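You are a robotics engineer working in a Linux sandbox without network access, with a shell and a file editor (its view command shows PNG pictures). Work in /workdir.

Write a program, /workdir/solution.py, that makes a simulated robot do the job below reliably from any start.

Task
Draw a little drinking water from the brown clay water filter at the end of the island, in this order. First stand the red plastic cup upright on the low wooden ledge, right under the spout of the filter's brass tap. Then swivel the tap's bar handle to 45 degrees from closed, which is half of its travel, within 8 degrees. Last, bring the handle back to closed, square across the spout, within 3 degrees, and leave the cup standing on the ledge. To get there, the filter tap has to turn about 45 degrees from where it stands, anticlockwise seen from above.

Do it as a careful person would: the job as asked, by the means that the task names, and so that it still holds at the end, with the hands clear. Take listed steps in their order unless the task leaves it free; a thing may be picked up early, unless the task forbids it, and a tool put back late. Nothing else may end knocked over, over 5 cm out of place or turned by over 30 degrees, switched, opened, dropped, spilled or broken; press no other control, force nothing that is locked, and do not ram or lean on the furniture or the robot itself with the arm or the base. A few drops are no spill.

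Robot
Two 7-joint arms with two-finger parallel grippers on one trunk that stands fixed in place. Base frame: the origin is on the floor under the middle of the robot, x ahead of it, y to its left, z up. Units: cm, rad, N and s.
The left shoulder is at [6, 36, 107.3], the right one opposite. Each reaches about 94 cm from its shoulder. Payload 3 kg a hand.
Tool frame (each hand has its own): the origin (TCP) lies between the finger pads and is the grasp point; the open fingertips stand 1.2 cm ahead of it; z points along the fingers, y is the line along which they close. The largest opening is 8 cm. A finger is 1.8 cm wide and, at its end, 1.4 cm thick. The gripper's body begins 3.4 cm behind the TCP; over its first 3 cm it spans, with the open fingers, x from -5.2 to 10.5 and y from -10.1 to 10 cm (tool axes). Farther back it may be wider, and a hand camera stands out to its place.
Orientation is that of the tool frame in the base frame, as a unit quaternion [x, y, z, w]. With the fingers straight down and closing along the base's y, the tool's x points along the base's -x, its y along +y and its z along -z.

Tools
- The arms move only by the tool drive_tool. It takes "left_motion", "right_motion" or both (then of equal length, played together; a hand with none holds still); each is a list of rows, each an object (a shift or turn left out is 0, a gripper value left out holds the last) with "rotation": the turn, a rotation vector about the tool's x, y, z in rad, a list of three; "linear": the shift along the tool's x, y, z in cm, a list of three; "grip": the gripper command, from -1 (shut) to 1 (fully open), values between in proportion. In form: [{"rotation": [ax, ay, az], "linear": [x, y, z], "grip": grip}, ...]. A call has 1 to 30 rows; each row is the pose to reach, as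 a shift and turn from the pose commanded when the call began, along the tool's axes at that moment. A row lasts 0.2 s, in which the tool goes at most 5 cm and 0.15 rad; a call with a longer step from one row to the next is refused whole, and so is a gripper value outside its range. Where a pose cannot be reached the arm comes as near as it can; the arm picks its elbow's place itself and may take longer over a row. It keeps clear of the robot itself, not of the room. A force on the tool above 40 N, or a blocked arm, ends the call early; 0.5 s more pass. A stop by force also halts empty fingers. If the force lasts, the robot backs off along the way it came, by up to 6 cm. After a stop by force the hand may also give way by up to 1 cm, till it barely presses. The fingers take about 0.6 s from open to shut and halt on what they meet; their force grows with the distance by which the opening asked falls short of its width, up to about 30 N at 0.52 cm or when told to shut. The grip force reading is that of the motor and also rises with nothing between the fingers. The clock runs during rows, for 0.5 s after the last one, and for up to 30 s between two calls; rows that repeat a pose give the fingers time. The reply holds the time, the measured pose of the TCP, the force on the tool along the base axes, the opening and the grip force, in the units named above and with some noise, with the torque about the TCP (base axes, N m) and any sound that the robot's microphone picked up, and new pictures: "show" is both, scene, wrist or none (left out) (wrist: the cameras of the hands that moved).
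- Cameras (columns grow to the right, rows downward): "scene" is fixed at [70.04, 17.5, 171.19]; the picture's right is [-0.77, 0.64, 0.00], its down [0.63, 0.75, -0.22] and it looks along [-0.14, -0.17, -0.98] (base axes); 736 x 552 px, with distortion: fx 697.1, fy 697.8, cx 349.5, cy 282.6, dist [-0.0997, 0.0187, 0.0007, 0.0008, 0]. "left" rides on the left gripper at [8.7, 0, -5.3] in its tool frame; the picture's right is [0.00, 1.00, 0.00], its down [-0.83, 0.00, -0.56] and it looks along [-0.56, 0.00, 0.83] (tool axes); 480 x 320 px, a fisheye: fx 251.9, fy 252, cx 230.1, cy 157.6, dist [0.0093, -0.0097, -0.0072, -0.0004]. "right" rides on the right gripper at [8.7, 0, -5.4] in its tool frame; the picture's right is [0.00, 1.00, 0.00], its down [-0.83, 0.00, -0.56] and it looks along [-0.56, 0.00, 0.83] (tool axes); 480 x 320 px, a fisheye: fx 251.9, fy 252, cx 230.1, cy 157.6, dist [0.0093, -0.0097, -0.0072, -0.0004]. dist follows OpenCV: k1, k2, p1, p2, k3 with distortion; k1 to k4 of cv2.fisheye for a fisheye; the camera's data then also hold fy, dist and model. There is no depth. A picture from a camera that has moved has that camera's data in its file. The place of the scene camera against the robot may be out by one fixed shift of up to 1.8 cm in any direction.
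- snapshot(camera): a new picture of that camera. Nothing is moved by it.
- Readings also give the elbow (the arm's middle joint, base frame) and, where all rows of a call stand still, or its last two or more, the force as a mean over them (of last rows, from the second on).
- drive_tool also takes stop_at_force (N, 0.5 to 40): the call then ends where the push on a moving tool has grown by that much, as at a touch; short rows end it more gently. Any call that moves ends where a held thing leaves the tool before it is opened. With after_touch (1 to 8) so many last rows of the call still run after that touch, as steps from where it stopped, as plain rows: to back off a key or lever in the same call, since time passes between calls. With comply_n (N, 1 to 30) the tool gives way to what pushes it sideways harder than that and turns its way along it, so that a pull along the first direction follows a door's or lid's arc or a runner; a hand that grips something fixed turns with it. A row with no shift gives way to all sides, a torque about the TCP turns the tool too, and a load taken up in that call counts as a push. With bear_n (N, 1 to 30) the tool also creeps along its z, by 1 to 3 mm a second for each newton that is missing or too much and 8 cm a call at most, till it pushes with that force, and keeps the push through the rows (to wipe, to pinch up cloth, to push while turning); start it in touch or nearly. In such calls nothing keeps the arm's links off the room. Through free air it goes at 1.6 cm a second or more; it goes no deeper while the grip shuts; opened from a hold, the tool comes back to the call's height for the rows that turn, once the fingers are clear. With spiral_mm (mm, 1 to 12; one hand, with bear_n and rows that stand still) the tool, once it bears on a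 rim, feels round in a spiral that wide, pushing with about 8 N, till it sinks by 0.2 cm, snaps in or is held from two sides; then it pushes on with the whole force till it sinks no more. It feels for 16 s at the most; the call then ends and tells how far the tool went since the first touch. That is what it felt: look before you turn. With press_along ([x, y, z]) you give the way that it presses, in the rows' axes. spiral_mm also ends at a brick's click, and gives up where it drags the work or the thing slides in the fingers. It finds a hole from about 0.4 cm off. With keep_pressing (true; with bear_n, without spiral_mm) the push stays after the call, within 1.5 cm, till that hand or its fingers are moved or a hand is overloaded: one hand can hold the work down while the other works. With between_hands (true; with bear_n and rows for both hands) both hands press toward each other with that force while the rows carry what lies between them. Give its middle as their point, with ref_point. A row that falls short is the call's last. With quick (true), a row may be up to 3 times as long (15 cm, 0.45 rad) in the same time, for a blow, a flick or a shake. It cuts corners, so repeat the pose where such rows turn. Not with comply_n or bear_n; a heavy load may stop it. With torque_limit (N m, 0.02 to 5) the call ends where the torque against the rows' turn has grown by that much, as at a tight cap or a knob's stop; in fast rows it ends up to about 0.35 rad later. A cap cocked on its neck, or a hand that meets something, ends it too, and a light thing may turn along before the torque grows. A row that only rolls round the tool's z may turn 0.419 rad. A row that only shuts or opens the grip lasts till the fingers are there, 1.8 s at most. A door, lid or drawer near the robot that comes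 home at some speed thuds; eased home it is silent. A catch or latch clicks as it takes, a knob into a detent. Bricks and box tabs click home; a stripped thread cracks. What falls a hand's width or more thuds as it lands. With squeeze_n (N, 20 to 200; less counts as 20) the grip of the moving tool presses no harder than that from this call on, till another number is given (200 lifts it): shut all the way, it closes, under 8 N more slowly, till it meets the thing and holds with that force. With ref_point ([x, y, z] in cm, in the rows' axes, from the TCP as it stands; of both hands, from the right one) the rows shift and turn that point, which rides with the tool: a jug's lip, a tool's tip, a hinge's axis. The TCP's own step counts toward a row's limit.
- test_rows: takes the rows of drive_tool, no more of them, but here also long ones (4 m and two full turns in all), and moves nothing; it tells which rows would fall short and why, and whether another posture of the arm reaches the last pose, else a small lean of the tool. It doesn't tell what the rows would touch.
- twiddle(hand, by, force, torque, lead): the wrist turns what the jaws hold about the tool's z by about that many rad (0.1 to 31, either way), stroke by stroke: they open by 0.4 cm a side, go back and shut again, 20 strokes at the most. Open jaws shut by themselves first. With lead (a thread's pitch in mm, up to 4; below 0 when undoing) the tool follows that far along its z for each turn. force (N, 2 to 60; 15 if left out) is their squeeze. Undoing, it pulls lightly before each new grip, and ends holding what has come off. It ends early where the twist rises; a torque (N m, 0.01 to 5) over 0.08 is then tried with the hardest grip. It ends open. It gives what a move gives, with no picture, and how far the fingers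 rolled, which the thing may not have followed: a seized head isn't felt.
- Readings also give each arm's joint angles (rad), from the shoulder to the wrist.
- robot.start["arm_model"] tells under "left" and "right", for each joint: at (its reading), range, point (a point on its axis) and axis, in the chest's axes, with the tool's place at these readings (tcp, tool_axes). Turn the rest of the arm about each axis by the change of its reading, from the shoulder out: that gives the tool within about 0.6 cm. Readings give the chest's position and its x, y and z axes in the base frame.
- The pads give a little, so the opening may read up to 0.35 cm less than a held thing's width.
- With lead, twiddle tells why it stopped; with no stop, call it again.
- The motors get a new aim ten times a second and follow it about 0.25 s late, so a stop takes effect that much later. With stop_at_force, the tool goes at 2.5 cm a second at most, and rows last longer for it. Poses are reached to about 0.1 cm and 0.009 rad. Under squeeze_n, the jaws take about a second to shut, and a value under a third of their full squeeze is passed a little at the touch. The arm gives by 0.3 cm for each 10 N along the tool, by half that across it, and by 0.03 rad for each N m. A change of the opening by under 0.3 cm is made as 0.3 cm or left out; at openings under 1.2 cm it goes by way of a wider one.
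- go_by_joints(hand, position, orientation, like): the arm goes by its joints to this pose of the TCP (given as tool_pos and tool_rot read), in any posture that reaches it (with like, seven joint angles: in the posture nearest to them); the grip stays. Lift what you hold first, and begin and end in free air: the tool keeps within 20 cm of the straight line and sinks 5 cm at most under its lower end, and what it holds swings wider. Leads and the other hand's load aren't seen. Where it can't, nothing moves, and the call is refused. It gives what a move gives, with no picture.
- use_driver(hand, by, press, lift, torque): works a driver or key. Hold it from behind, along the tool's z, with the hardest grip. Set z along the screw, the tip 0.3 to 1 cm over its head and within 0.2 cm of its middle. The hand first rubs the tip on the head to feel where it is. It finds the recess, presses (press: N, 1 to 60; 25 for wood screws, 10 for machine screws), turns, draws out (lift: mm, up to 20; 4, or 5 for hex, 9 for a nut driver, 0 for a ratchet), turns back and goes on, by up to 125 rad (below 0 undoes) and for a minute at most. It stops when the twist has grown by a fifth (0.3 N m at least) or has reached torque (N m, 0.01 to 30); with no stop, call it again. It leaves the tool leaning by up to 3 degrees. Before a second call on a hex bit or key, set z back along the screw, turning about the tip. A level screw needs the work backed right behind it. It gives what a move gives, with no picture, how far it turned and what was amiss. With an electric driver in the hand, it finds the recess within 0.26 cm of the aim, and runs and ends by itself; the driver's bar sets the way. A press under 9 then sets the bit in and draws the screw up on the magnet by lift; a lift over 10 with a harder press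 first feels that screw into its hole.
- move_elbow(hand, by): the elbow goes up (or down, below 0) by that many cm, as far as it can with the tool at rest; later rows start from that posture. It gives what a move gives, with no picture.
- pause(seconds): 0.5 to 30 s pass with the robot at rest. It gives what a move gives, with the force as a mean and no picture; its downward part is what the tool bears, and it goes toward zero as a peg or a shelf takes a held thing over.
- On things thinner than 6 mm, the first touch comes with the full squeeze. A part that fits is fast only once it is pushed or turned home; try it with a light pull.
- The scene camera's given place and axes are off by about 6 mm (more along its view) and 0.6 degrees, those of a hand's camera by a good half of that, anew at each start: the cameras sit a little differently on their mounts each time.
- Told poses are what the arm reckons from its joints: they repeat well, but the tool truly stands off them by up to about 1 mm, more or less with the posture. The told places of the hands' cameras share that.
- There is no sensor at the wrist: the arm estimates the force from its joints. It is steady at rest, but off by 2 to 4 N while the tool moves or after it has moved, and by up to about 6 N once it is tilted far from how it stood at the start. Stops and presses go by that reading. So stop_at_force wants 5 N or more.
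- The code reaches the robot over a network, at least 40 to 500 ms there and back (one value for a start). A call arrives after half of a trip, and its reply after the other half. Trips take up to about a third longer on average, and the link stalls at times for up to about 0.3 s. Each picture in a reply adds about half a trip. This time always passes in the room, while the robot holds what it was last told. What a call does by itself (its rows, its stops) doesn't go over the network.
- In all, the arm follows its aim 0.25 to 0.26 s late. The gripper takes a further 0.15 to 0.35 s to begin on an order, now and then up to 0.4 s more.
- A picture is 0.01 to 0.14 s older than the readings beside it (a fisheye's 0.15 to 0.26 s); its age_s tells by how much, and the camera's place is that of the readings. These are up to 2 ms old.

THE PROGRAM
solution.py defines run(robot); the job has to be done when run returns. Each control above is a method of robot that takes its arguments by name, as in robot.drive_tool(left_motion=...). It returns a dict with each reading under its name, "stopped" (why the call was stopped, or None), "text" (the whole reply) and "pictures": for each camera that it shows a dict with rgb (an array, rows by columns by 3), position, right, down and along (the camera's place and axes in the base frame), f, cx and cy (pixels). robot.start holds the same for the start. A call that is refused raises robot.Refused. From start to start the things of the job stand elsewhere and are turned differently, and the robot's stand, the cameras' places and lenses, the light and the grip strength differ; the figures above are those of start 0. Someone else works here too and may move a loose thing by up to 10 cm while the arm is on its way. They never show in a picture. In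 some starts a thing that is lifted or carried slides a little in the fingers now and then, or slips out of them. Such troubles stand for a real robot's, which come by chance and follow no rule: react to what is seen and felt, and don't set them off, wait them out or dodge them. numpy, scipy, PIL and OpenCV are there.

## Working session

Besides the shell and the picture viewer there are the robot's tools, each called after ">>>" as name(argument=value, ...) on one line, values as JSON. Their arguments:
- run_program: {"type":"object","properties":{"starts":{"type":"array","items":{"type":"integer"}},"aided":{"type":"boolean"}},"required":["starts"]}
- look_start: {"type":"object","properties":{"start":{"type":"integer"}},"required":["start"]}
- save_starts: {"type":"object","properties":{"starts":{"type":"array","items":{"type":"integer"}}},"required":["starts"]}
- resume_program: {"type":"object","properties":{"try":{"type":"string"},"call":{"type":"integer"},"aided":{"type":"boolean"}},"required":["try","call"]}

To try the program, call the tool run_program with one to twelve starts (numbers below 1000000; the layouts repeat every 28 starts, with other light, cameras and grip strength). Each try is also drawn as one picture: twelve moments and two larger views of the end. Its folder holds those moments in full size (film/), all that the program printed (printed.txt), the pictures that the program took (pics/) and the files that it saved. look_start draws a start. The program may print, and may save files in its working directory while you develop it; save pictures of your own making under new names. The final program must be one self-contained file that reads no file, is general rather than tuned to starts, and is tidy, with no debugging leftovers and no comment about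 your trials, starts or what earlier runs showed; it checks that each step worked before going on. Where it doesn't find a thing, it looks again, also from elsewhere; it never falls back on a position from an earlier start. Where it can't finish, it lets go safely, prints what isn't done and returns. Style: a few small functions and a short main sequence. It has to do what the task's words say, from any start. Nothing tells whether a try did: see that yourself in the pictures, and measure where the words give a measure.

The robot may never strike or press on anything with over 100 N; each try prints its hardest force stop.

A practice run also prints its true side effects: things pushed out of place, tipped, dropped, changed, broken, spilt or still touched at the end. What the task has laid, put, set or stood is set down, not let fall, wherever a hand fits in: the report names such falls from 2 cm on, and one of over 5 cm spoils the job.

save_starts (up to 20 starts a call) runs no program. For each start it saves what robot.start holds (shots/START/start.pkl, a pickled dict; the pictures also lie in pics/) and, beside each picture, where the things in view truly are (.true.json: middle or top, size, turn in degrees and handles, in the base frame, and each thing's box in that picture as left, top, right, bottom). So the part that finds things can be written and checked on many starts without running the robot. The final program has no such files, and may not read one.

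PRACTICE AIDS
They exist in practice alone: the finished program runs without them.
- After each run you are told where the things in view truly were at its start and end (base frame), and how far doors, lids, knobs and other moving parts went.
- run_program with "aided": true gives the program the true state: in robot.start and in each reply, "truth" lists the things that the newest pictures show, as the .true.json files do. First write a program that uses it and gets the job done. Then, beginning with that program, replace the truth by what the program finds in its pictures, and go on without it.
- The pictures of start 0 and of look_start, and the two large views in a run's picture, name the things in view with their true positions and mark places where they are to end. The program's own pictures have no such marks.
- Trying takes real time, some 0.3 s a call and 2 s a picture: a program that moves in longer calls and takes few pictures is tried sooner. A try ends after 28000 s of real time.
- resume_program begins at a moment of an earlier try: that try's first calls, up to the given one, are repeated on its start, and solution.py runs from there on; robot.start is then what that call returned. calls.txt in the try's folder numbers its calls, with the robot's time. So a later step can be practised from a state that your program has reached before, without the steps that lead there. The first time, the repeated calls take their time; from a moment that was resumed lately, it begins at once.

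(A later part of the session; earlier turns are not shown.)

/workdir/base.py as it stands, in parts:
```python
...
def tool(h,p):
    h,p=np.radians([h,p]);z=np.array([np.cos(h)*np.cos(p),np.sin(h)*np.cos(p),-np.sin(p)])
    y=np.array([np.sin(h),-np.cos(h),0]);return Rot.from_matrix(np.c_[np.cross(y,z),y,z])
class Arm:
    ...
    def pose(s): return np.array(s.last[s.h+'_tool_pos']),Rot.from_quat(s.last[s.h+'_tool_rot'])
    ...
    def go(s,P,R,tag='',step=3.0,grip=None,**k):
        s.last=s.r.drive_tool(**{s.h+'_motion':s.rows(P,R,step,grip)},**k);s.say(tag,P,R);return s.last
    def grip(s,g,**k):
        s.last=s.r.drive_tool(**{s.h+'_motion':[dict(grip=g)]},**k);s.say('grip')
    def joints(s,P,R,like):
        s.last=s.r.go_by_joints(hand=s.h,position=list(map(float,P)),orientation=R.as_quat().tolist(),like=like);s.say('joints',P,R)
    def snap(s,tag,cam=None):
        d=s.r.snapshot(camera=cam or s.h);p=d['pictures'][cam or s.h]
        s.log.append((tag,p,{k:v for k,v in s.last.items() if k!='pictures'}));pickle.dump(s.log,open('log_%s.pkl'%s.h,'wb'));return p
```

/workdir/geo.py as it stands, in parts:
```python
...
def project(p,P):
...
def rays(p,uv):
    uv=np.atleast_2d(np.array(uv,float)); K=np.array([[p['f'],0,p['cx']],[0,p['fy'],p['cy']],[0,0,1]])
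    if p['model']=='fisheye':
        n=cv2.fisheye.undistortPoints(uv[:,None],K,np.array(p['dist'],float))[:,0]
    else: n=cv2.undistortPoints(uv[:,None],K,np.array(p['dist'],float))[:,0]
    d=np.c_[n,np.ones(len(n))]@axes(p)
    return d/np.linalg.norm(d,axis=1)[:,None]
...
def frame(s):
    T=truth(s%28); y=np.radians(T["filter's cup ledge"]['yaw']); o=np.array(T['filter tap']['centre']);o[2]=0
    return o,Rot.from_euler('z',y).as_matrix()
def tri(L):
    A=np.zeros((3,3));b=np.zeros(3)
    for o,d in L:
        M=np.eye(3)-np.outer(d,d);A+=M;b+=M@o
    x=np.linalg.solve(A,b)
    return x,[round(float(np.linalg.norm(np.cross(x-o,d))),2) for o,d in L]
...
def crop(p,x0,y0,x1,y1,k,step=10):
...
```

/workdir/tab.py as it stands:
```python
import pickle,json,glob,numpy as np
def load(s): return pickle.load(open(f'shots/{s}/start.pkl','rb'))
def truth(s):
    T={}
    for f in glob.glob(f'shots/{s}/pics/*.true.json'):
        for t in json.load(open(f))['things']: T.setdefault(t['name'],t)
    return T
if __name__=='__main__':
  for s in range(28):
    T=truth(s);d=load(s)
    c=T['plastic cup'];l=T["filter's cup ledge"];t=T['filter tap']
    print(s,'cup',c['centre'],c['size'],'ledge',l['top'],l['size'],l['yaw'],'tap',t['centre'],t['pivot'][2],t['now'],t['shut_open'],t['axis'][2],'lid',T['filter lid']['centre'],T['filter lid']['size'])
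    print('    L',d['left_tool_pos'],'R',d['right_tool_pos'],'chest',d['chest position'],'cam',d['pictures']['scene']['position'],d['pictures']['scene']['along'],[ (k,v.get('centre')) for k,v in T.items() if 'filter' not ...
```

View /workdir/runs/005_start22/film.png

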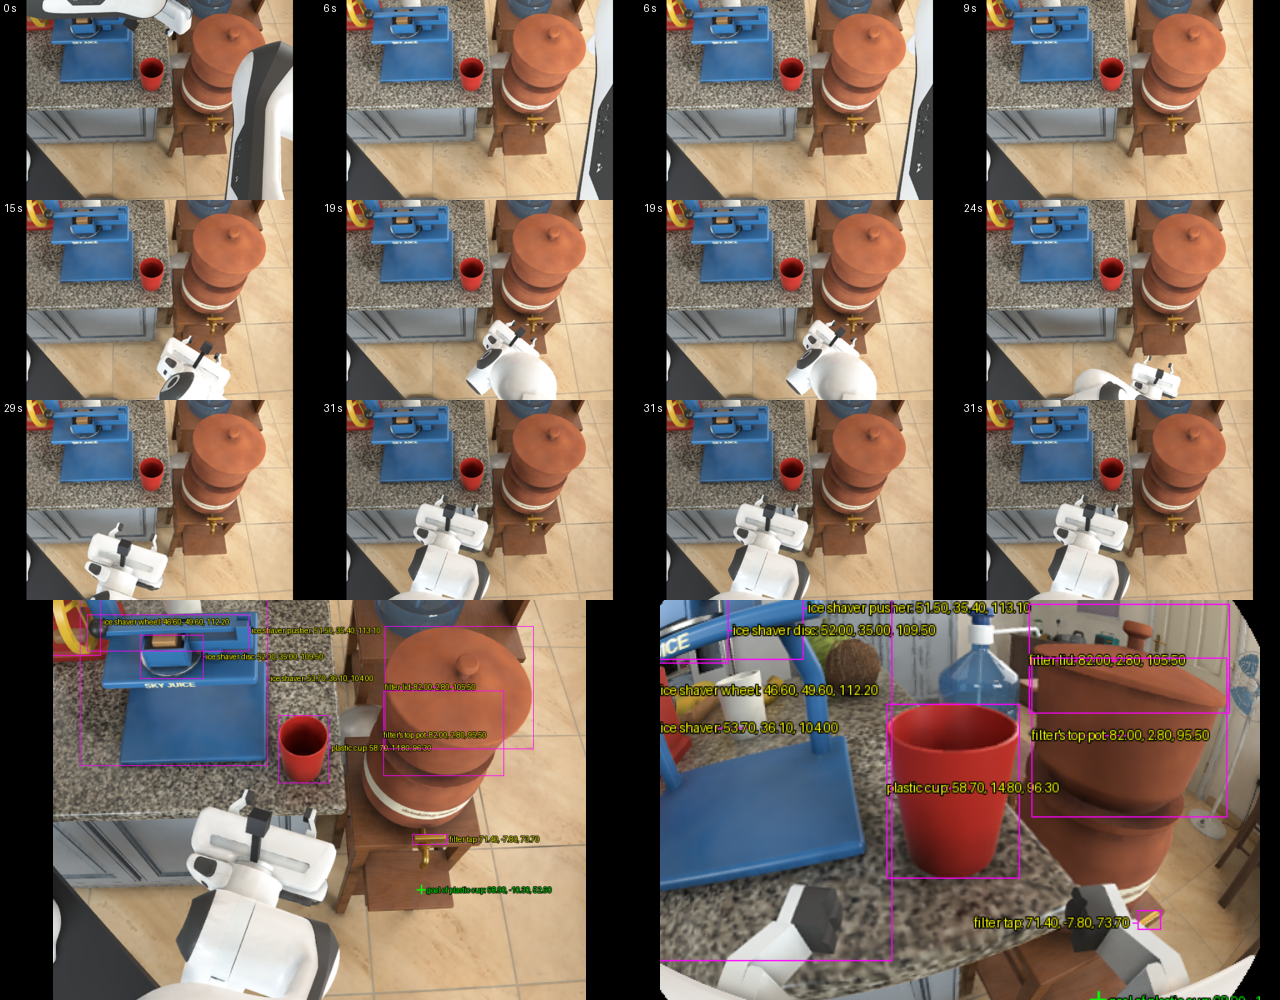

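View /workdir/pics/w.png

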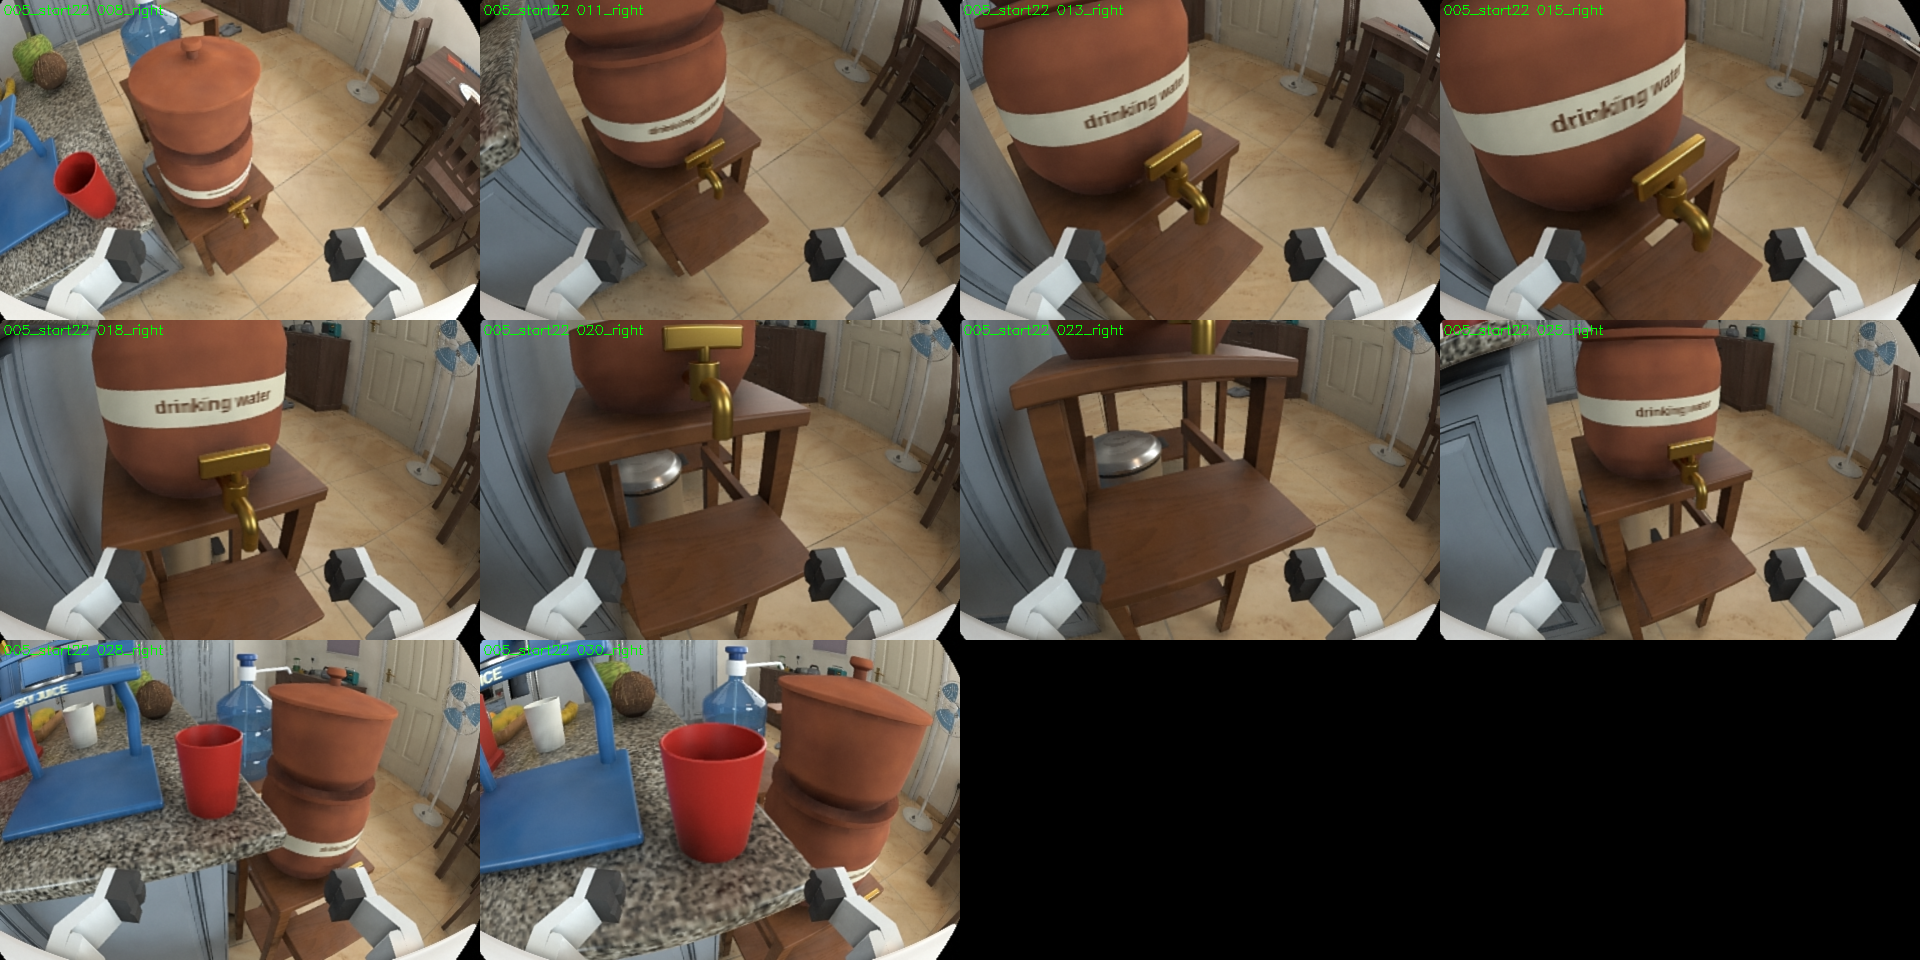

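```bash
cd /workdir; cat > s5.py <<'E'
from geo import *
L={t:p for t,p,_ in pickle.load(open('runs/005_start22/log_right.pkl','rb'))}
ims=[]
for t in ['v2','v3','v4','v5','v7','v1']:
    p=L[t];o,R=frame(22)
    x,y=project(p,o+R@[-1,0,71])[0].astype(int)
    y=max(y,65)
    ims.append(crop(p,x-60,y-65,x+60,y+65,5))
cv2.imwrite('pics/w.png',np.vstack([np.hstack(ims[:3]),np.hstack(ims[3:])]))
E
python3 s5.py
```

```text
(no output)
```

View /workdir/pics/w.png

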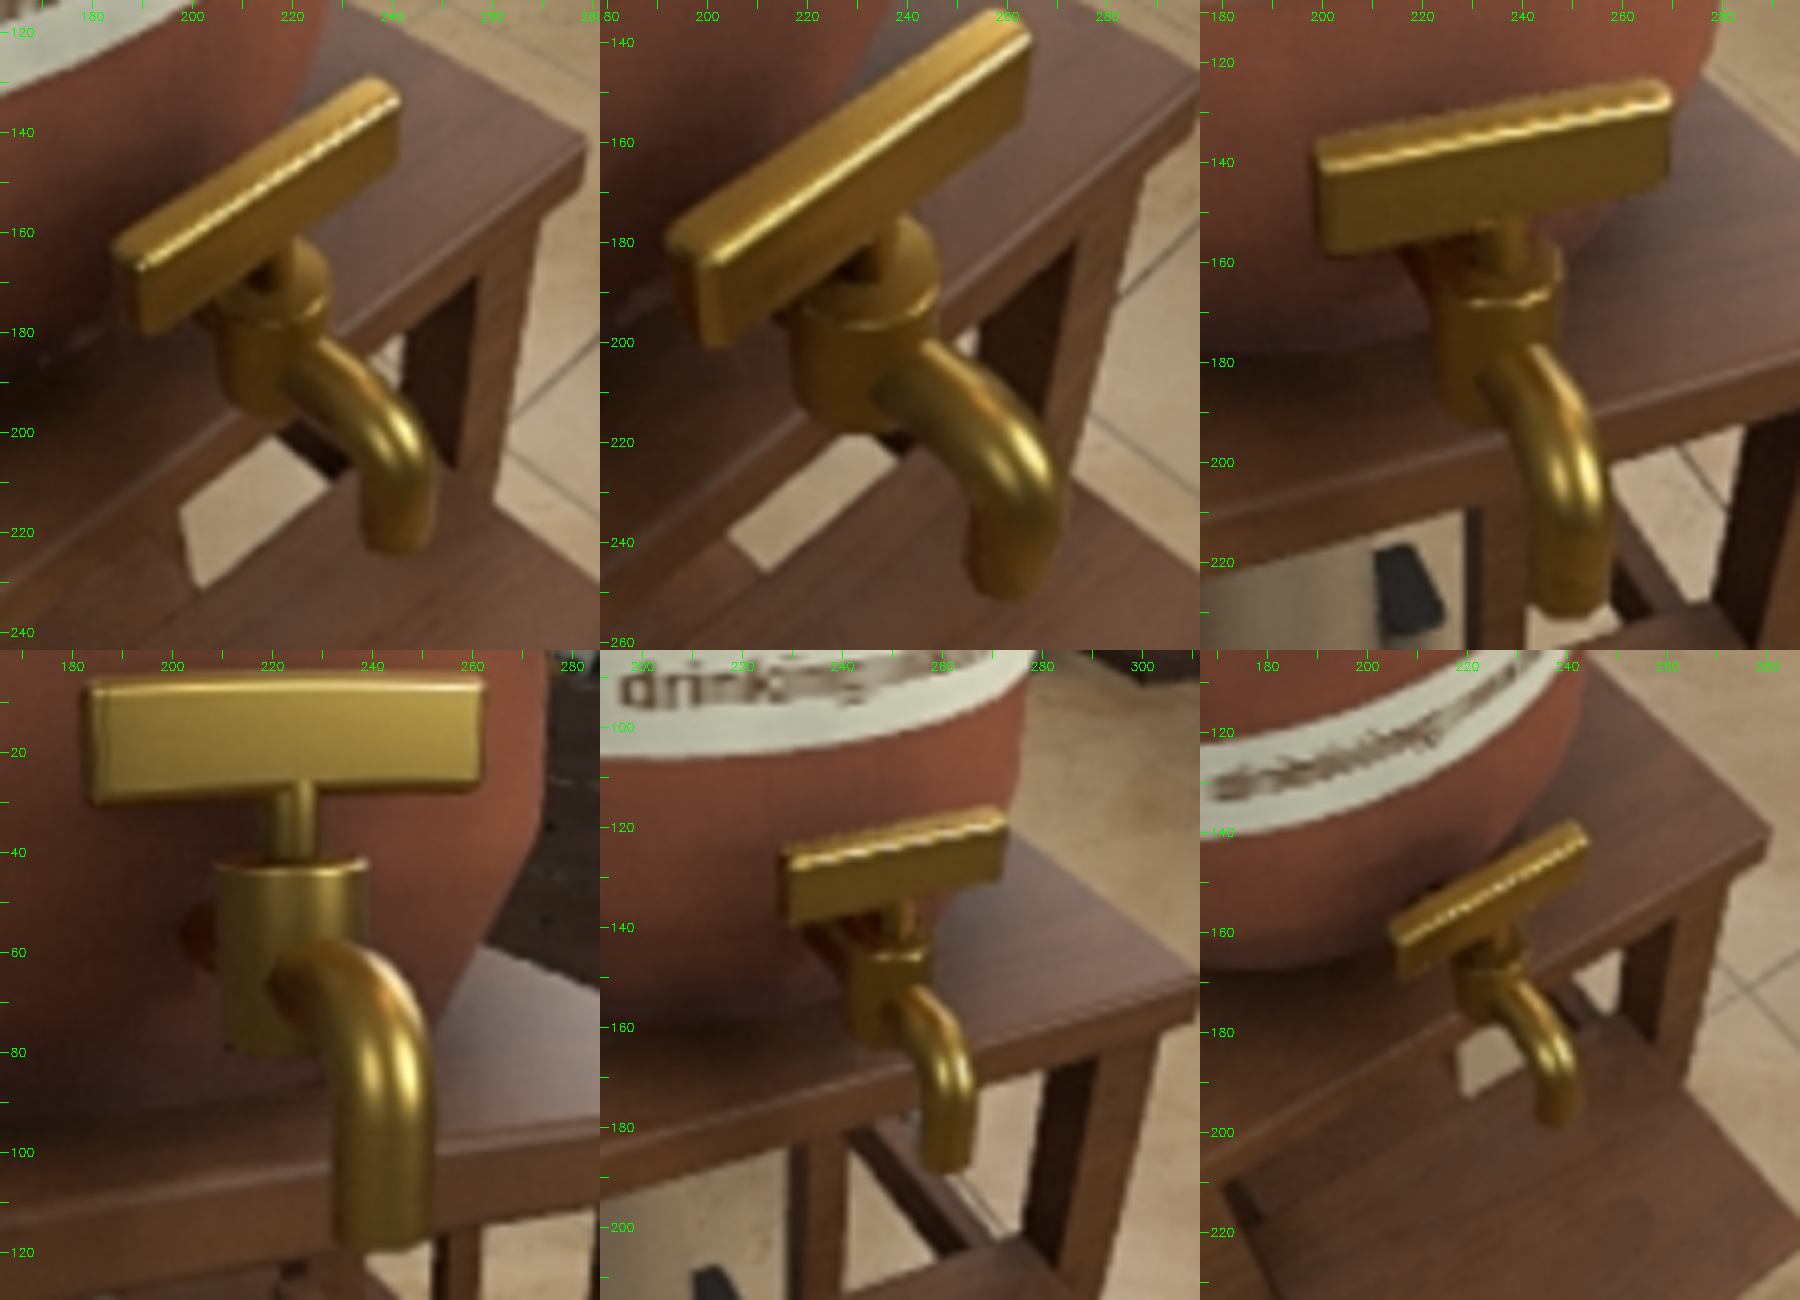

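```bash
cd /workdir; cat > s6.py <<'E'
from geo import *
np.set_printoptions(precision=2,suppress=True)
L={t:p for t,p,_ in pickle.load(open('runs/005_start22/log_right.pkl','rb'))}
o,R=frame(22)
def T(name,**k):
    print(name,*tri([((L[t]['position']-o)@R,rays(L[t],uv)[0]@R) for t,uv in k.items()]))
T('top front left',v2=(189.5,167),v3=(199.5,184.5),v4=(201.5,141.5),v5=(185,7),v7=(230,127))
T('top front right',v2=(241,134),v3=(264.5,139),v4=(269.5,127),v5=(262,6.5),v7=(272.5,118.5))
T('bot front left',v2=(191.5,180.5),v3=(202,201),v4=(203,159),v5=(185,30),v7=(230.5,139))
T('top back left',v2=(183.5,162),v3=(191,178),v4=(198,136.5))
T('spout front tip',v2=(241,225),v3=(260,251.5),v4=(249,231),v5=(242,119.5),v7=(260.5,189))
T('valve top front',v2=(217,178),v3=(233,196.5),v4=(237,167),v5=(224,43),v7=(251,146))
T('valve bot front',v2=(215,197),v3=(231,218),v4=(234,193.5),v5=(222,80.5),v7=(249,164))
T('stand right corner',v2=(278.5,143),v3=(298,147),v7=(311,150),v1=(281,140))
T('ledge right corner',v1=(288,220),v2=(303,247),v7=(315,251),v6=(355,209))
T('cup rim top',v8=(209,85),v9=(233,82))
T('cup rim left',v8=(176,96),v9=(180,101))
T('cup rim right',v8=(242,93),v9=(287,98))
T('cup base left',v8=(188,170),v9=(201,208))
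T('cup base right',v8=(237,170),v9=(270,208))
T('shaver base corner',v8=(161,165),v9=(162,203))
T('shaver top',v8=(139,28),high=(38,65))
T('counter corner',v8=(285,194),high=(157,229))
E
python3 s6.py; python3 - <<'E'
import cv2,numpy as np
a=[cv2.imread('/workdir/runs/005_start22/pics/%s_scene.png'%n) for n in('006','016','023','031')]
cv2.imwrite('/workdir/pics/w.png',np.vstack([np.hstack(a[:2]),np.hstack(a[2:])]))
E
```

```text
top front left [-0.39  2.96 74.63] [0.14, 0.12, 0.14, 0.12, 0.12]
top front right [-0.43 -3.14 74.65] [0.15, 0.09, 0.09, 0.12, 0.14]
bot front left [-0.4   2.96 72.94] [0.16, 0.12, 0.16, 0.04, 0.15]
top back left [ 0.59  2.95 74.41] [0.05, 0.08, 0.12]
spout front tip [-4.13  0.29 66.75] [0.22, 0.29, 0.21, 0.22, 0.14]
valve top front [-0.95  0.33 71.68] [0.3, 0.33, 0.32, 0.22, 0.1]
valve bot front [-0.81  0.48 68.69] [0.39, 0.27, 0.3, 0.21, 0.21]
stand right corner [  1.55 -13.61  65.92] [0.18, 0.13, 0.15, 0.24]
ledge right corner [ -8.99 -10.02  51.98] [0.16, 0.08, 0.13, 0.18]
cup rim top [  8.94  24.2  101.64] [0.05, 0.05]
cup rim left [  7.94  28.49 101.12] [0.12, 0.12]
cup rim right [  5.26  21.51 101.41] [0.03, 0.03]
cup base left [ 5.95 28.18 92.19] [0.02, 0.02]
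cup base right [ 4.21 22.43 91.88] [0.05, 0.05]
shaver base corner [ 6.12 31.31 93.61] [0.04, 0.04]
shaver top [ 40.68  29.65 106.3 ] [1.97, 1.97]
counter corner [-2.17 18.57 91.47] [0.64, 0.64]
```

View /workdir/pics/w.png

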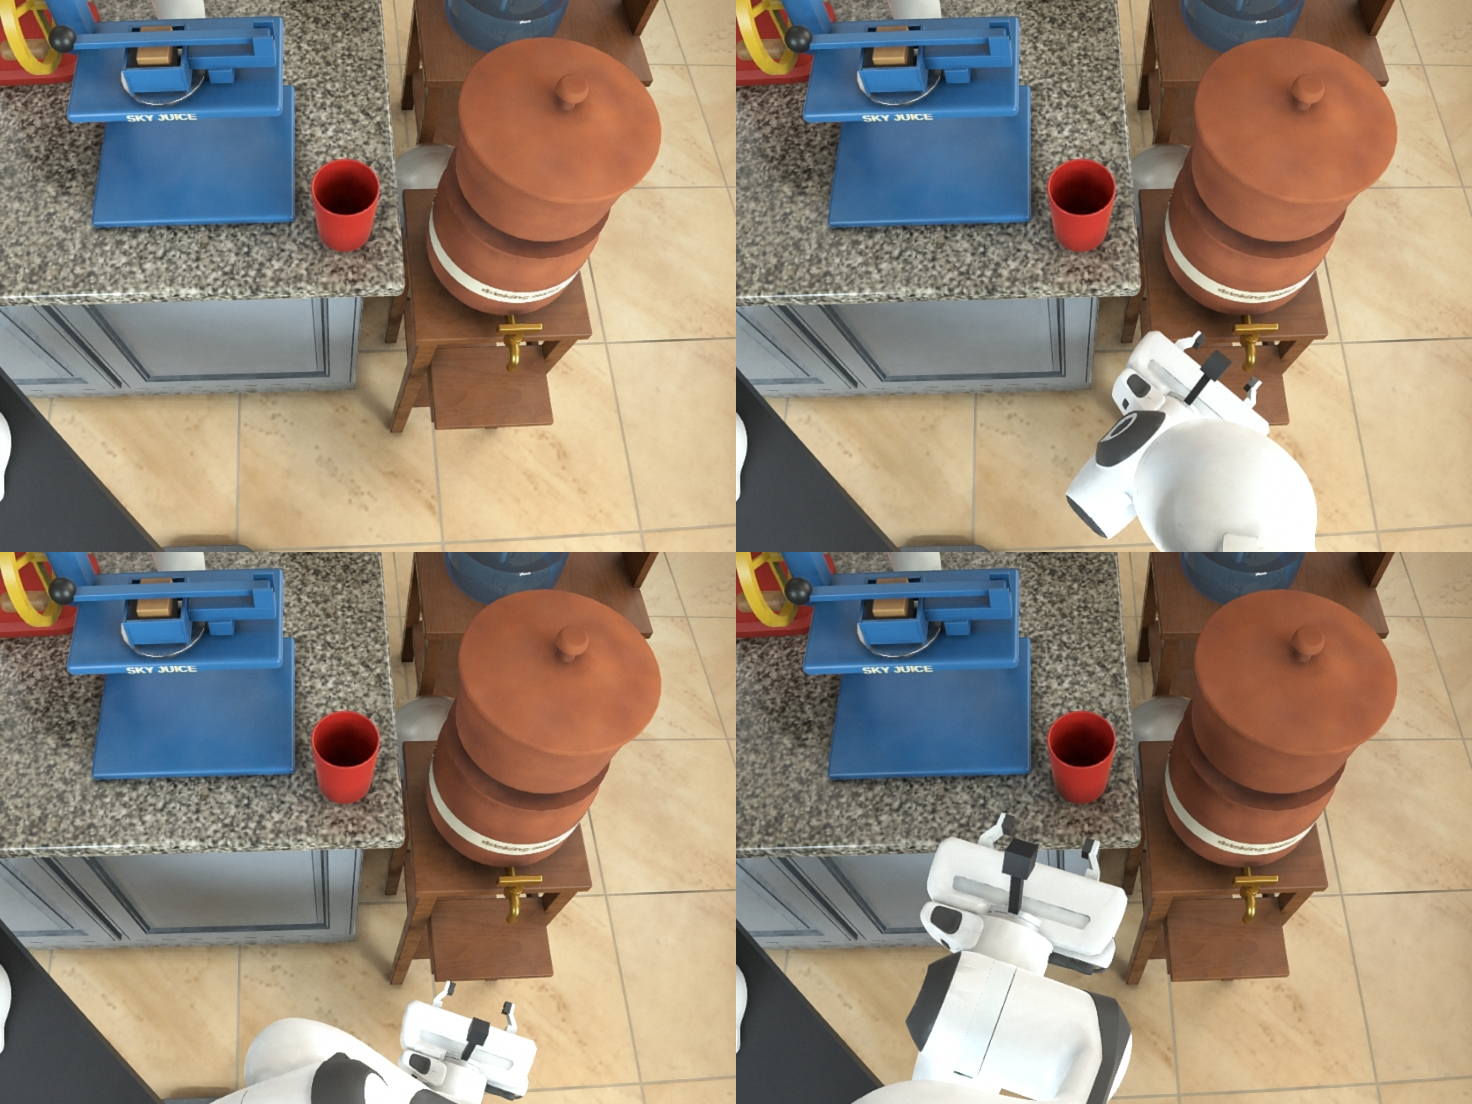

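```bash
cd /workdir; cat base.py > solution.py; cat >> solution.py <<'E'
def run(robot):
    T={}
    for t in robot.start['truth']:T.setdefault(t['name'],t)
    yaw=T["filter's cup ledge"]['yaw'];o=np.array(T['filter tap']['centre']);o[2]=0
    F=Rot.from_euler('z',yaw,degrees=True)
    W=lambda *p:o+F.apply(p)
    w=W(-15,15,0);hand='left' if w[1]>0 else 'right'
    DOWN=Rot.from_quat([0,1,0,0])
    arms={h:Arm(robot,h) for h in('left','right')}
    for h,a in arms.items():
        p,r=a.pose();a.go(np.r_[p[:2],130],DOWN,'up',step=4.5)
    for h,a in arms.items():
        a.go(np.array([45,40 if h=='left' else -40,135]),DOWN,'park',step=4.5)
    a=arms[hand];a.snap('scene','scene')
    def tr(name,tag):
        d=robot.snapshot(camera=hand);p=d['pictures'][hand]
        a.log.append((tag,p,{k:v for k,v in d.items() if k!='pictures'}));pickle.dump(a.log,open('log_%s.pkl'%hand,'wb'))
        L=[t for t in d['truth'] if t['name']==name]
        L.sort(key=lambda t:np.linalg.norm(np.array(t['centre'])-o))
        print('   TRUTH',tag,L[0]['centre'] if L else None,L[0].get('now',L[0].get('tilt')) if L else None)
        return L[0] if L else None
    sg=1 if hand=='left' else -1
    a.joints(W(-14,20,120),tool(yaw-35,15),[0.5,0.5,0,2.0,2.0*sg,1.3,0]);a.snap('high')
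    for tag,p,h,pi in[('v1',(-15,9,88),-30,20),('v2',(-7,7,79),-45,10),('v4',(-12,5,73),-22,0)]:
        a.go(W(*p),tool(yaw+h,pi),tag);a.snap(tag)
    a.go(W(-18,14,95),tool(yaw-22,0),'rise')
    R=tool(yaw-12,0);z=R.apply([0,0,1]);up=np.array([0,0,1.])
    a.go(W(-12,29,101),R,'cup far');c=np.array(tr('plastic cup','cupfar')['centre']);c[2]=91.5+6.6
    a.go(c-8*z,R,'cup near');c=np.array(tr('plastic cup','cupnear')['centre']);c[2]=91.5+6.6
    a.go(c-0.5*z,R,'cup in',step=1.5);tr('plastic cup','cupin')
    a.grip(-1,squeeze_n=20);tr('plastic cup','gripped')
    a.go(c-0.5*z+3*up,R,'lift',step=1);tr('plastic cup','lifted')
    a.go(W(-14,28,101),R,'back',step=2)
    R=tool(yaw-22,0);z=R.apply([0,0,1])
    g=W(-3.5,0,52.6+6.6)-0.5*z
    a.go(g-15*z+22*up,R,'over',step=2.5)
    a.go(g-15*z+2*up,R,'down',step=2.5);tr('plastic cup','preplace')
    a.go(g+1.5*up,R,'in',step=1.5);tr('plastic cup','hover')
    a.go(g-0.6*up,R,'set',step=.25,stop_at_force=5);tr('plastic cup','set')
    a.grip(1);
    a.go(g-10*z,R,'out',step=2);tr('plastic cup','out')
    a.go(g-12*z+16*up,R,'up',step=2.5);tr('plastic cup','up')
    R=tool(yaw-45,10);A=F.apply([-.7071,.7071,0]);Lf=F.apply([.7071,.7071,0]);gap=3.4
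    P=lambda atip,l:o+A*(atip+1.2)+Lf*l+74.0*up
    a.go(P(5,2.95-gap/2),R,'pre',grip=gap/4-1);tr('filter tap','pre')
    a.go(P(1.1,2.95-gap/2),R,'fork',step=1,stop_at_force=10);tr('filter tap','fork')
    for th in(15,30,45):
        f=np.radians(45-th)
        a.go(P(3.1*np.cos(f)-.5*np.sin(f)-.9,3.1*np.sin(f)+.5*np.cos(f)-gap/2),R,'open',step=.3);tr('filter tap','open%d'%th)
    a.go(P(2,0),R,'mid',step=.5);tr('filter tap','mid')
    for th in(30,15,5,0,-4):
        f=np.radians(45-th);r=2.4
        a.go(P(r*np.cos(f)+.5*np.sin(f),r*np.sin(f)-.5*np.cos(f)+gap/2),R,'close',step=.3);tr('filter tap','close%d'%th)
    a.go(P(6,2),R,'away');tr('filter tap','away')
    a.go(P(12,0)+6*up,R,'away');tr('filter tap','end')
E
```

```text
(no output)
```

>>> run_program(starts=[22,0,1], aided=true)

```text
start 22: the program ran to its end; ended at 72 s after 63 calls; force stops 0; side effects: none; picture: runs/006_start22/film.png
truly, at the start (base frame, cm): plastic cup middle [58.7, 14.8, 96.3], turned 45.0 degrees; filter's cup ledge top [68.9, -10.3, 52.6], turned 45.0 degrees; filter tap middle [71.4, -7.8, 73.7], turned to 0.0 degrees (shut 0.0, open 90.0); ice shaver disc middle [52.0, 35.0, 109.5], turned to 0.0 degrees (shut 0.0, open 360.0); ice shaver pusher middle [51.5, 35.4, 113.1], turned to -0.0 degrees (shut 0.0, open 115.0); ice shaver middle [53.7, 36.1, 104.0], turned -45.0 degrees; filter lid middle [82.0, 2.8, 105.5], turned 45.0 degrees; filter's top pot middle [82.0, 2.8, 95.5], turned 45.0 degrees; ice shaver wheel middle [46.6, 49.6, 112.2], turned to 0.0 degrees (shut 0.0, open 360.0); plastic cup middle [67.5, 54.8, 96.3], turned 45.0 degrees; dry coconut middle [89.1, 49.5, 97.0], turned 45.0 degrees
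truly, at the end (base frame, cm): plastic cup middle [69.0, -10.3, 57.4], turned 35.0 degrees; filter's cup ledge top [68.9, -10.3, 52.6], turned 45.0 degrees; filter tap middle [71.4, -7.8, 73.7], turned to 0.0 degrees (shut 0.0, open 90.0); ice shaver pusher middle [51.5, 35.4, 113.1], turned to -0.0 degrees (shut 0.0, open 115.0); ice shaver wheel middle [46.6, 49.6, 112.2], turned to 0.0 degrees (shut 0.0, open 360.0); ice shaver disc middle [52.0, 35.0, 109.5], turned to 0.0 degrees (shut 0.0, open 360.0); filter's top pot middle [82.0, 2.8, 95.5], turned 45.0 degrees; filter lid middle [82.0, 2.8, 105.5], turned 45.0 degrees; ice shaver middle [53.7, 36.1, 104.0], turned -45.0 degrees
truly, parts that move: filter tap turns from 0 (shut) to 90 (open) degrees: 0 at the start, 0 to 46.1 on the way, 0 at the end; ice shaver disc turns from 0 (shut) to 360 (open) degrees: 0 at the start, 0 to 0 on the way, 0 at the end; ice shaver pusher turns from 0 (shut) to 115 (open) degrees: -0 at the start, -0 to -0 on the way, -0 at the end; ice shaver wheel turns from 0 (shut) to 360 (open) degrees: 0 at the start, 0 to 0 on the way, 0 at the end; market scale plate slides from -3 (shut) to 22 (open) mm: -0 at the start, -0 to -0 on the way, -0 at the end
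, 116.1] F [4.1, 3.5, -2.2] gap 3.44 0.7 None
     ["right joints allow a turn about the tool's z of: [2.618, -4.363]"]
   TRUTH open45 [71.4, -7.8, 73.7] 46.1
mid t 61.1 [68.21 -7.88 74.  ] err [ 0.01 -0.08  0.  ] 0.007 q [1.112, 1.087, -0.576, 1.817, -2.302, 0.826, 0.126] elb [23.9, -10.0, 115.9] F [3.9, 2.0, -2.0] gap 3.39 0.1 None
     ["right joints allow a turn about the tool's z of: [2.618, -4.189]"]
   TRUTH mid [71.4, -7.8, 73.7] 46.1
close t 63.5 [67.73 -5.95 74.01] err [-0.02  0.01  0.01] 0.008 q [1.121, 1.084, -0.56, 1.796, -2.253, 0.817, 0.079] elb [23.51, -9.81, 115.9] F [4.1, 0.1, -1.8] gap 3.44 0.6 None
     ["right joints allow a turn about the tool's z of: [2.618, -4.189]"]
   TRUTH close30 [71.4, -7.8, 73.7] 31.5
close t 65.0 [67.82 -5.35 74.03] err [-0.05 -0.02  0.03] 0.008 q [1.119, 1.086, -0.555, 1.78, -2.239, 0.805, 0.054] elb [23.61, -9.79, 115.82] F [2.2, -0.6, -1.4] gap 3.44 0.7 None
     ["right joints allow a turn about the tool's z of: [2.618, -4.189]"]
   TRUTH close15 [71.4, -7.8, 73.7] 16.3
close t 66.3 [68.03 -4.87 74.01] err [-0.01  0.07  0.01] 0.006 q [1.119, 1.094, -0.555, 1.765, -2.238, 0.806, 0.045] elb [23.6, -9.81, 115.61] F [3.0, 0.6, -1.7] gap 3.42 1.2 None
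     ["right joints allow a turn about the tool's z of: [2.618, -4.189]"]
   TRUTH close5 [71.4, -7.8, 73.7] 3.0
close t 67.5 [68.14 -4.83 74.04] err [-0.01 -0.07  0.04] 0.004 q [1.115, 1.094, -0.553, 1.761, -2.238, 0.806, 0.051] elb [23.68, -9.81, 115.62] F [1.0, 0.1, -0.7] gap 3.42 0.8 None
     ["right joints allow a turn about the tool's z of: [2.618, -4.189]"]
   TRUTH close0 [71.4, -7.8, 73.7] -0.0
close t 68.6 [68.12 -4.75 73.96] err [-0.13 -0.13 -0.04] 0.005 q [1.114, 1.098, -0.552, 1.756, -2.229, 0.806, 0.044] elb [23.71, -9.82, 115.48] F [-2.3, -3.2, 2.1] gap 3.5 2.5 None
     ["right joints allow a turn about the tool's z of: [2.618, -4.014]"]
   TRUTH close-4 [71.4, -7.8, 73.7] -0.0
away t 69.9 [64.42 -5.72 73.98] err [ 0.22  0.08 -0.02] 0.008 q [1.176, 1.038, -0.548, 1.897, -2.244, 0.86, 0.089] elb [21.79, -9.22, 117.29] F [4.0, 2.6, -0.9] gap 3.39 0.1 None
     ["right joints allow a turn about the tool's z of: [2.618, -4.189]"]
   TRUTH away [71.4, -7.8, 73.7] 0.0
away t 71.5 [58.25 -7.75 79.99] err [ 0.05  0.05 -0.01] 0.002 q [1.335, 0.806, -0.62, 2.203, -2.255, 0.918, 0.103] elb [17.1, -10.41, 124.3] F [4.6, 1.5, -1.8] gap 3.39 0.1 None
     ["right joints allow a turn about the tool's z of: [2.094, -4.538]"]
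   TRUTH end [71.4, -7.8, 73.7] 0.0

start 0: the program ran to its end; ended at 62 s after 63 calls; force stops 0; side effects: none; picture: runs/006_start0/film.png
truly, at the start (base frame, cm): plastic cup middle [78.5, 12.0, 96.3], turned -45.0 degrees; filter's cup ledge top [53.4, 1.8, 52.6], turned -45.0 degrees; filter tap middle [55.9, -0.7, 73.7], turned to 0.0 degrees (shut 0.0, open 90.0); filter lid middle [66.5, -11.3, 105.5], turned -45.0 degrees; filter's top pot middle [66.5, -11.3, 95.5], turned -45.0 degrees; ice shaver pusher middle [99.1, 19.2, 113.1], turned to -0.0 degrees (shut 0.0, open 115.0); ice shaver middle [99.7, 17.0, 104.0], turned -135.0 degrees
truly, at the end (base frame, cm): plastic cup middle [53.4, 1.8, 57.4], turned -55.0 degrees; filter's cup ledge top [53.4, 1.8, 52.6], turned -45.0 degrees; filter tap middle [55.9, -0.7, 73.7], turned to 0.0 degrees (shut 0.0, open 90.0); filter's top pot middle [66.5, -11.3, 95.5], turned -45.0 degrees; filter lid middle [66.5, -11.3, 105.5], turned -45.0 degrees
truly, parts that move: filter tap turns from 0 (shut) to 90 (open) degrees: 0 at the start, 0 to 44.7 on the way, 0 at the end; ice shaver pusher turns from 0 (shut) to 115 (open) degrees: -0 at the start, -0 to -0 on the way, -0 at the end; ice shaver disc turns from 0 (shut) to 360 (open) degrees: 0 at the start, 0 to 0 on the way, 0 at the end; ice shaver wheel turns from 0 (shut) to 360 (open) degrees: 0 at the start, 0 to 0 on the way, 0 at the end
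.255] elb [36.21, 34.2, 119.49] F [-0.1, -0.4, -0.1] gap 3.36 0.3 None
     ["left joints allow a turn about the tool's z of: [3.84, -1.745]"]
   TRUTH open45 [55.9, -0.7, 73.7] 44.7
mid t 53.4 [55.89  2.49 73.94] err [-0.01 -0.01 -0.06] 0.009 q [-0.03, 0.969, 0.344, 1.911, 1.614, 1.093, 0.272] elb [36.49, 34.11, 118.79] F [-0.9, -0.2, 0.0] gap 3.36 0.1 None
     ["left joints allow a turn about the tool's z of: [3.84, -1.745]"]
   TRUTH mid [55.9, -0.7, 73.7] 44.7
close t 55.5 [57.74  2.96 73.97] err [ 0.    0.01 -0.03] 0.006 q [-0.024, 0.981, 0.33, 1.861, 1.585, 1.091, 0.318] elb [36.7, 34.08, 118.41] F [-3.9, -0.9, -0.1] gap 3.39 0.4 None
     ["left joints allow a turn about the tool's z of: [3.84, -1.745]"]
   TRUTH close30 [55.9, -0.7, 73.7] 27.5
close t 56.8 [58.31  2.8  74.05] err [-0.06 -0.03  0.05] 0.005 q [-0.023, 0.99, 0.33, 1.84, 1.58, 1.094, 0.323] elb [36.79, 34.0, 118.1] F [-4.1, 1.4, -0.5] gap 3.39 0.8 None
     ["left joints allow a turn about the tool's z of: [3.84, -1.745]"]
   TRUTH close15 [55.9, -0.7, 73.7] 13.1
close t 57.9 [58.77  2.66 73.95] err [ 0.01  0.   -0.05] 0.005 q [-0.019, 1.0, 0.328, 1.822, 1.578, 1.094, 0.332] elb [36.89, 33.89, 117.79] F [-2.2, -0.1, 0.1] gap 3.36 0.3 None
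     ["left joints allow a turn about the tool's z of: [3.84, -1.571]"]
   TRUTH close5 [55.9, -0.7, 73.7] 1.8
close t 58.8 [58.85  2.64 74.01] err [-0.09  0.09  0.01] 0.006 q [-0.016, 0.998, 0.326, 1.819, 1.573, 1.089, 0.346] elb [36.79, 33.8, 117.9] F [-5.4, 2.7, -1.7] gap 3.42 0.9 None
     ["left joints allow a turn about the tool's z of: [3.84, -1.571]"]
   TRUTH close0 [55.9, -0.7, 73.7] -0.0
close t 59.7 [58.92  2.62 73.98] err [-0.16  0.17 -0.02] 0.016 q [-0.019, 1.009, 0.326, 1.806, 1.56, 1.107, 0.349] elb [36.88, 33.89, 117.49] F [-11.7, 6.7, 2.4] gap 3.52 5.1 None
     ["left joints allow a turn about the tool's z of: [3.84, -1.571]"]
   TRUTH close-4 [55.9, -0.7, 73.7] -0.0
away t 60.8 [58.14  6.19 74.1 ] err [ 0.24 -0.31  0.1 ] 0.010 q [-0.052, 0.958, 0.288, 1.887, 1.564, 1.14, 0.318] elb [36.51, 35.19, 118.98] F [-1.7, -0.4, 0.5] gap 3.36 0.1 None
     ["left joints allow a turn about the tool's z of: [3.84, -1.745]"]
   TRUTH away [55.9, -0.7, 73.7] 0.0
away t 62.1 [55.82 12.54 79.96] err [-0.08  0.04 -0.04] 0.009 q [-0.155, 0.742, 0.262, 2.098, 1.501, 1.22, 0.33] elb [33.19, 38.09, 125.2] F [-0.6, -0.8, -0.7] gap 3.36 0.1 None
     ["left joints allow a turn about the tool's z of: [4.014, -1.745]"]
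   TRUTH end [55.9, -0.7, 73.7] 0.0

start 1: the program ran to its end; ended at 80 s after 63 calls; force stops 0; side effects: none; picture: runs/006_start1/film.png
truly, at the start (base frame, cm): plastic cup middle [49.0, -52.0, 96.3], turned -90.0 degrees; filter's cup ledge top [24.0, -41.5, 52.6], turned -90.0 degrees; filter tap middle [24.0, -45.0, 73.7], turned to 0.0 degrees (shut 0.0, open 90.0); filter lid middle [24.0, -60.0, 105.5], turned -90.0 degrees; filter's top pot middle [24.0, -60.0, 95.5], turned -90.0 degrees; ice shaver disc middle [68.0, -61.5, 109.5], turned to 0.0 degrees (shut 0.0, open 360.0); ice shaver pusher middle [68.6, -61.5, 113.1], turned to -0.0 degrees (shut 0.0, open 115.0); ice shaver middle [67.5, -63.5, 104.0], turned 180.0 degrees
truly, at the end (base frame, cm): plastic cup middle [23.9, -41.5, 57.4], turned -100.0 degrees; filter's cup ledge top [24.0, -41.5, 52.6], turned -90.0 degrees; filter tap middle [24.0, -45.0, 73.7], turned to 0.0 degrees (shut 0.0, open 90.0); filter's top pot middle [24.0, -60.0, 95.5], turned -90.0 degrees; filter lid middle [24.0, -60.0, 105.5], turned -90.0 degrees
truly, parts that move: filter tap turns from 0 (shut) to 90 (open) degrees: 0 at the start, 0 to 45 on the way, 0 at the end; ice shaver disc turns from 0 (shut) to 360 (open) degrees: 0 at the start, 0 to 0 on the way, 0 at the end; ice shaver pusher turns from 0 (shut) to 115 (open) degrees: -0 at the start, -0 to -0 on the way, -0 at the end; ice shaver wheel turns from 0 (shut) to 360 (open) degrees: 0 at the start, 0 to 0 on the way, 0 at the end
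] gap 3.44 0.7 None
     ["right joints allow a turn about the tool's z of: [1.92, -4.189]"]
   TRUTH open45 [24.0, -45.0, 73.7] 45.0
mid t 66.9 [ 26.28 -42.7   74.02] err [0.02 0.04 0.02] 0.006 q [-0.506, 0.911, 0.557, 2.379, -0.922, 1.707, 0.311] elb [33.7, -46.4, 121.11] F [-3.2, 1.8, 1.6] gap 3.42 0.0 None
     ["right joints allow a turn about the tool's z of: [1.92, -4.189]"]
   TRUTH mid [24.0, -45.0, 73.7] 45.0
close t 69.6 [ 27.8  -43.69  74.05] err [-0.08  0.03  0.05] 0.002 q [-0.51, 0.902, 0.545, 2.349, -0.935, 1.714, 0.274] elb [33.59, -46.5, 121.31] F [-4.6, 2.3, -1.2] gap 3.46 1.0 None
     ["right joints allow a turn about the tool's z of: [1.92, -4.189]"]
   TRUTH close30 [24.0, -45.0, 73.7] 30.3
close t 71.3 [ 28.36 -44.25  74.  ] err [ 0.12 -0.    0.  ] 0.005 q [-0.511, 0.902, 0.538, 2.337, -0.944, 1.717, 0.26] elb [33.5, -46.61, 121.3] F [-2.0, 3.7, -0.3] gap 3.44 0.9 None
     ["right joints allow a turn about the tool's z of: [1.92, -4.189]"]
   TRUTH close15 [24.0, -45.0, 73.7] 12.4
close t 73.0 [ 28.39 -44.57  74.01] err [-0.01  0.08  0.01] 0.003 q [-0.515, 0.899, 0.532, 2.337, -0.949, 1.716, 0.255] elb [33.4, -46.72, 121.41] F [-1.9, 2.8, -0.4] gap 3.44 0.6 None
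     ["right joints allow a turn about the tool's z of: [1.92, -4.189]"]
   TRUTH close5 [24.0, -45.0, 73.7] 4.3
close t 74.4 [ 28.42 -44.8   74.02] err [-0.03  0.05  0.02] 0.013 q [-0.515, 0.901, 0.525, 2.328, -0.942, 1.721, 0.255] elb [33.5, -46.81, 121.29] F [-2.9, 6.3, 2.7] gap 3.51 2.1 None
     ["right joints allow a turn about the tool's z of: [1.92, -4.189]"]
   TRUTH close0 [24.0, -45.0, 73.7] -0.0
close t 75.8 [ 28.46 -44.81  73.99] err [-0.02  0.21 -0.01] 0.010 q [-0.513, 0.902, 0.527, 2.33, -0.948, 1.721, 0.241] elb [33.5, -46.69, 121.3] F [-2.3, 13.1, 4.5] gap 3.61 4.6 None
     ["right joints allow a turn about the tool's z of: [1.92, -4.189]"]
   TRUTH close-4 [24.0, -45.0, 73.7] -0.0
away t 77.4 [ 30.44 -41.63  74.01] err [-0.07 -0.31  0.01] 0.011 q [-0.463, 0.935, 0.567, 2.264, -0.901, 1.761, 0.264] elb [34.39, -45.2, 120.49] F [-2.5, 2.6, -0.9] gap 3.42 0.1 None
     ["right joints allow a turn about the tool's z of: [3.142, -4.189]"]
   TRUTH away [24.0, -45.0, 73.7] 0.0
away t 79.2 [ 33.34 -35.73  80.  ] err [ 0.01 -0.06  0.  ] 0.005 q [-0.421, 0.85, 0.7, 2.215, -0.737, 1.881, 0.237] elb [33.6, -42.5, 123.39] F [-1.3, 2.2, 1.0] gap 3.42 0.0 None
     ["right joints allow a turn about the tool's z of: [2.094, -4.363]"]
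   TRUTH end [24.0, -45.0, 73.7] 0.0
```

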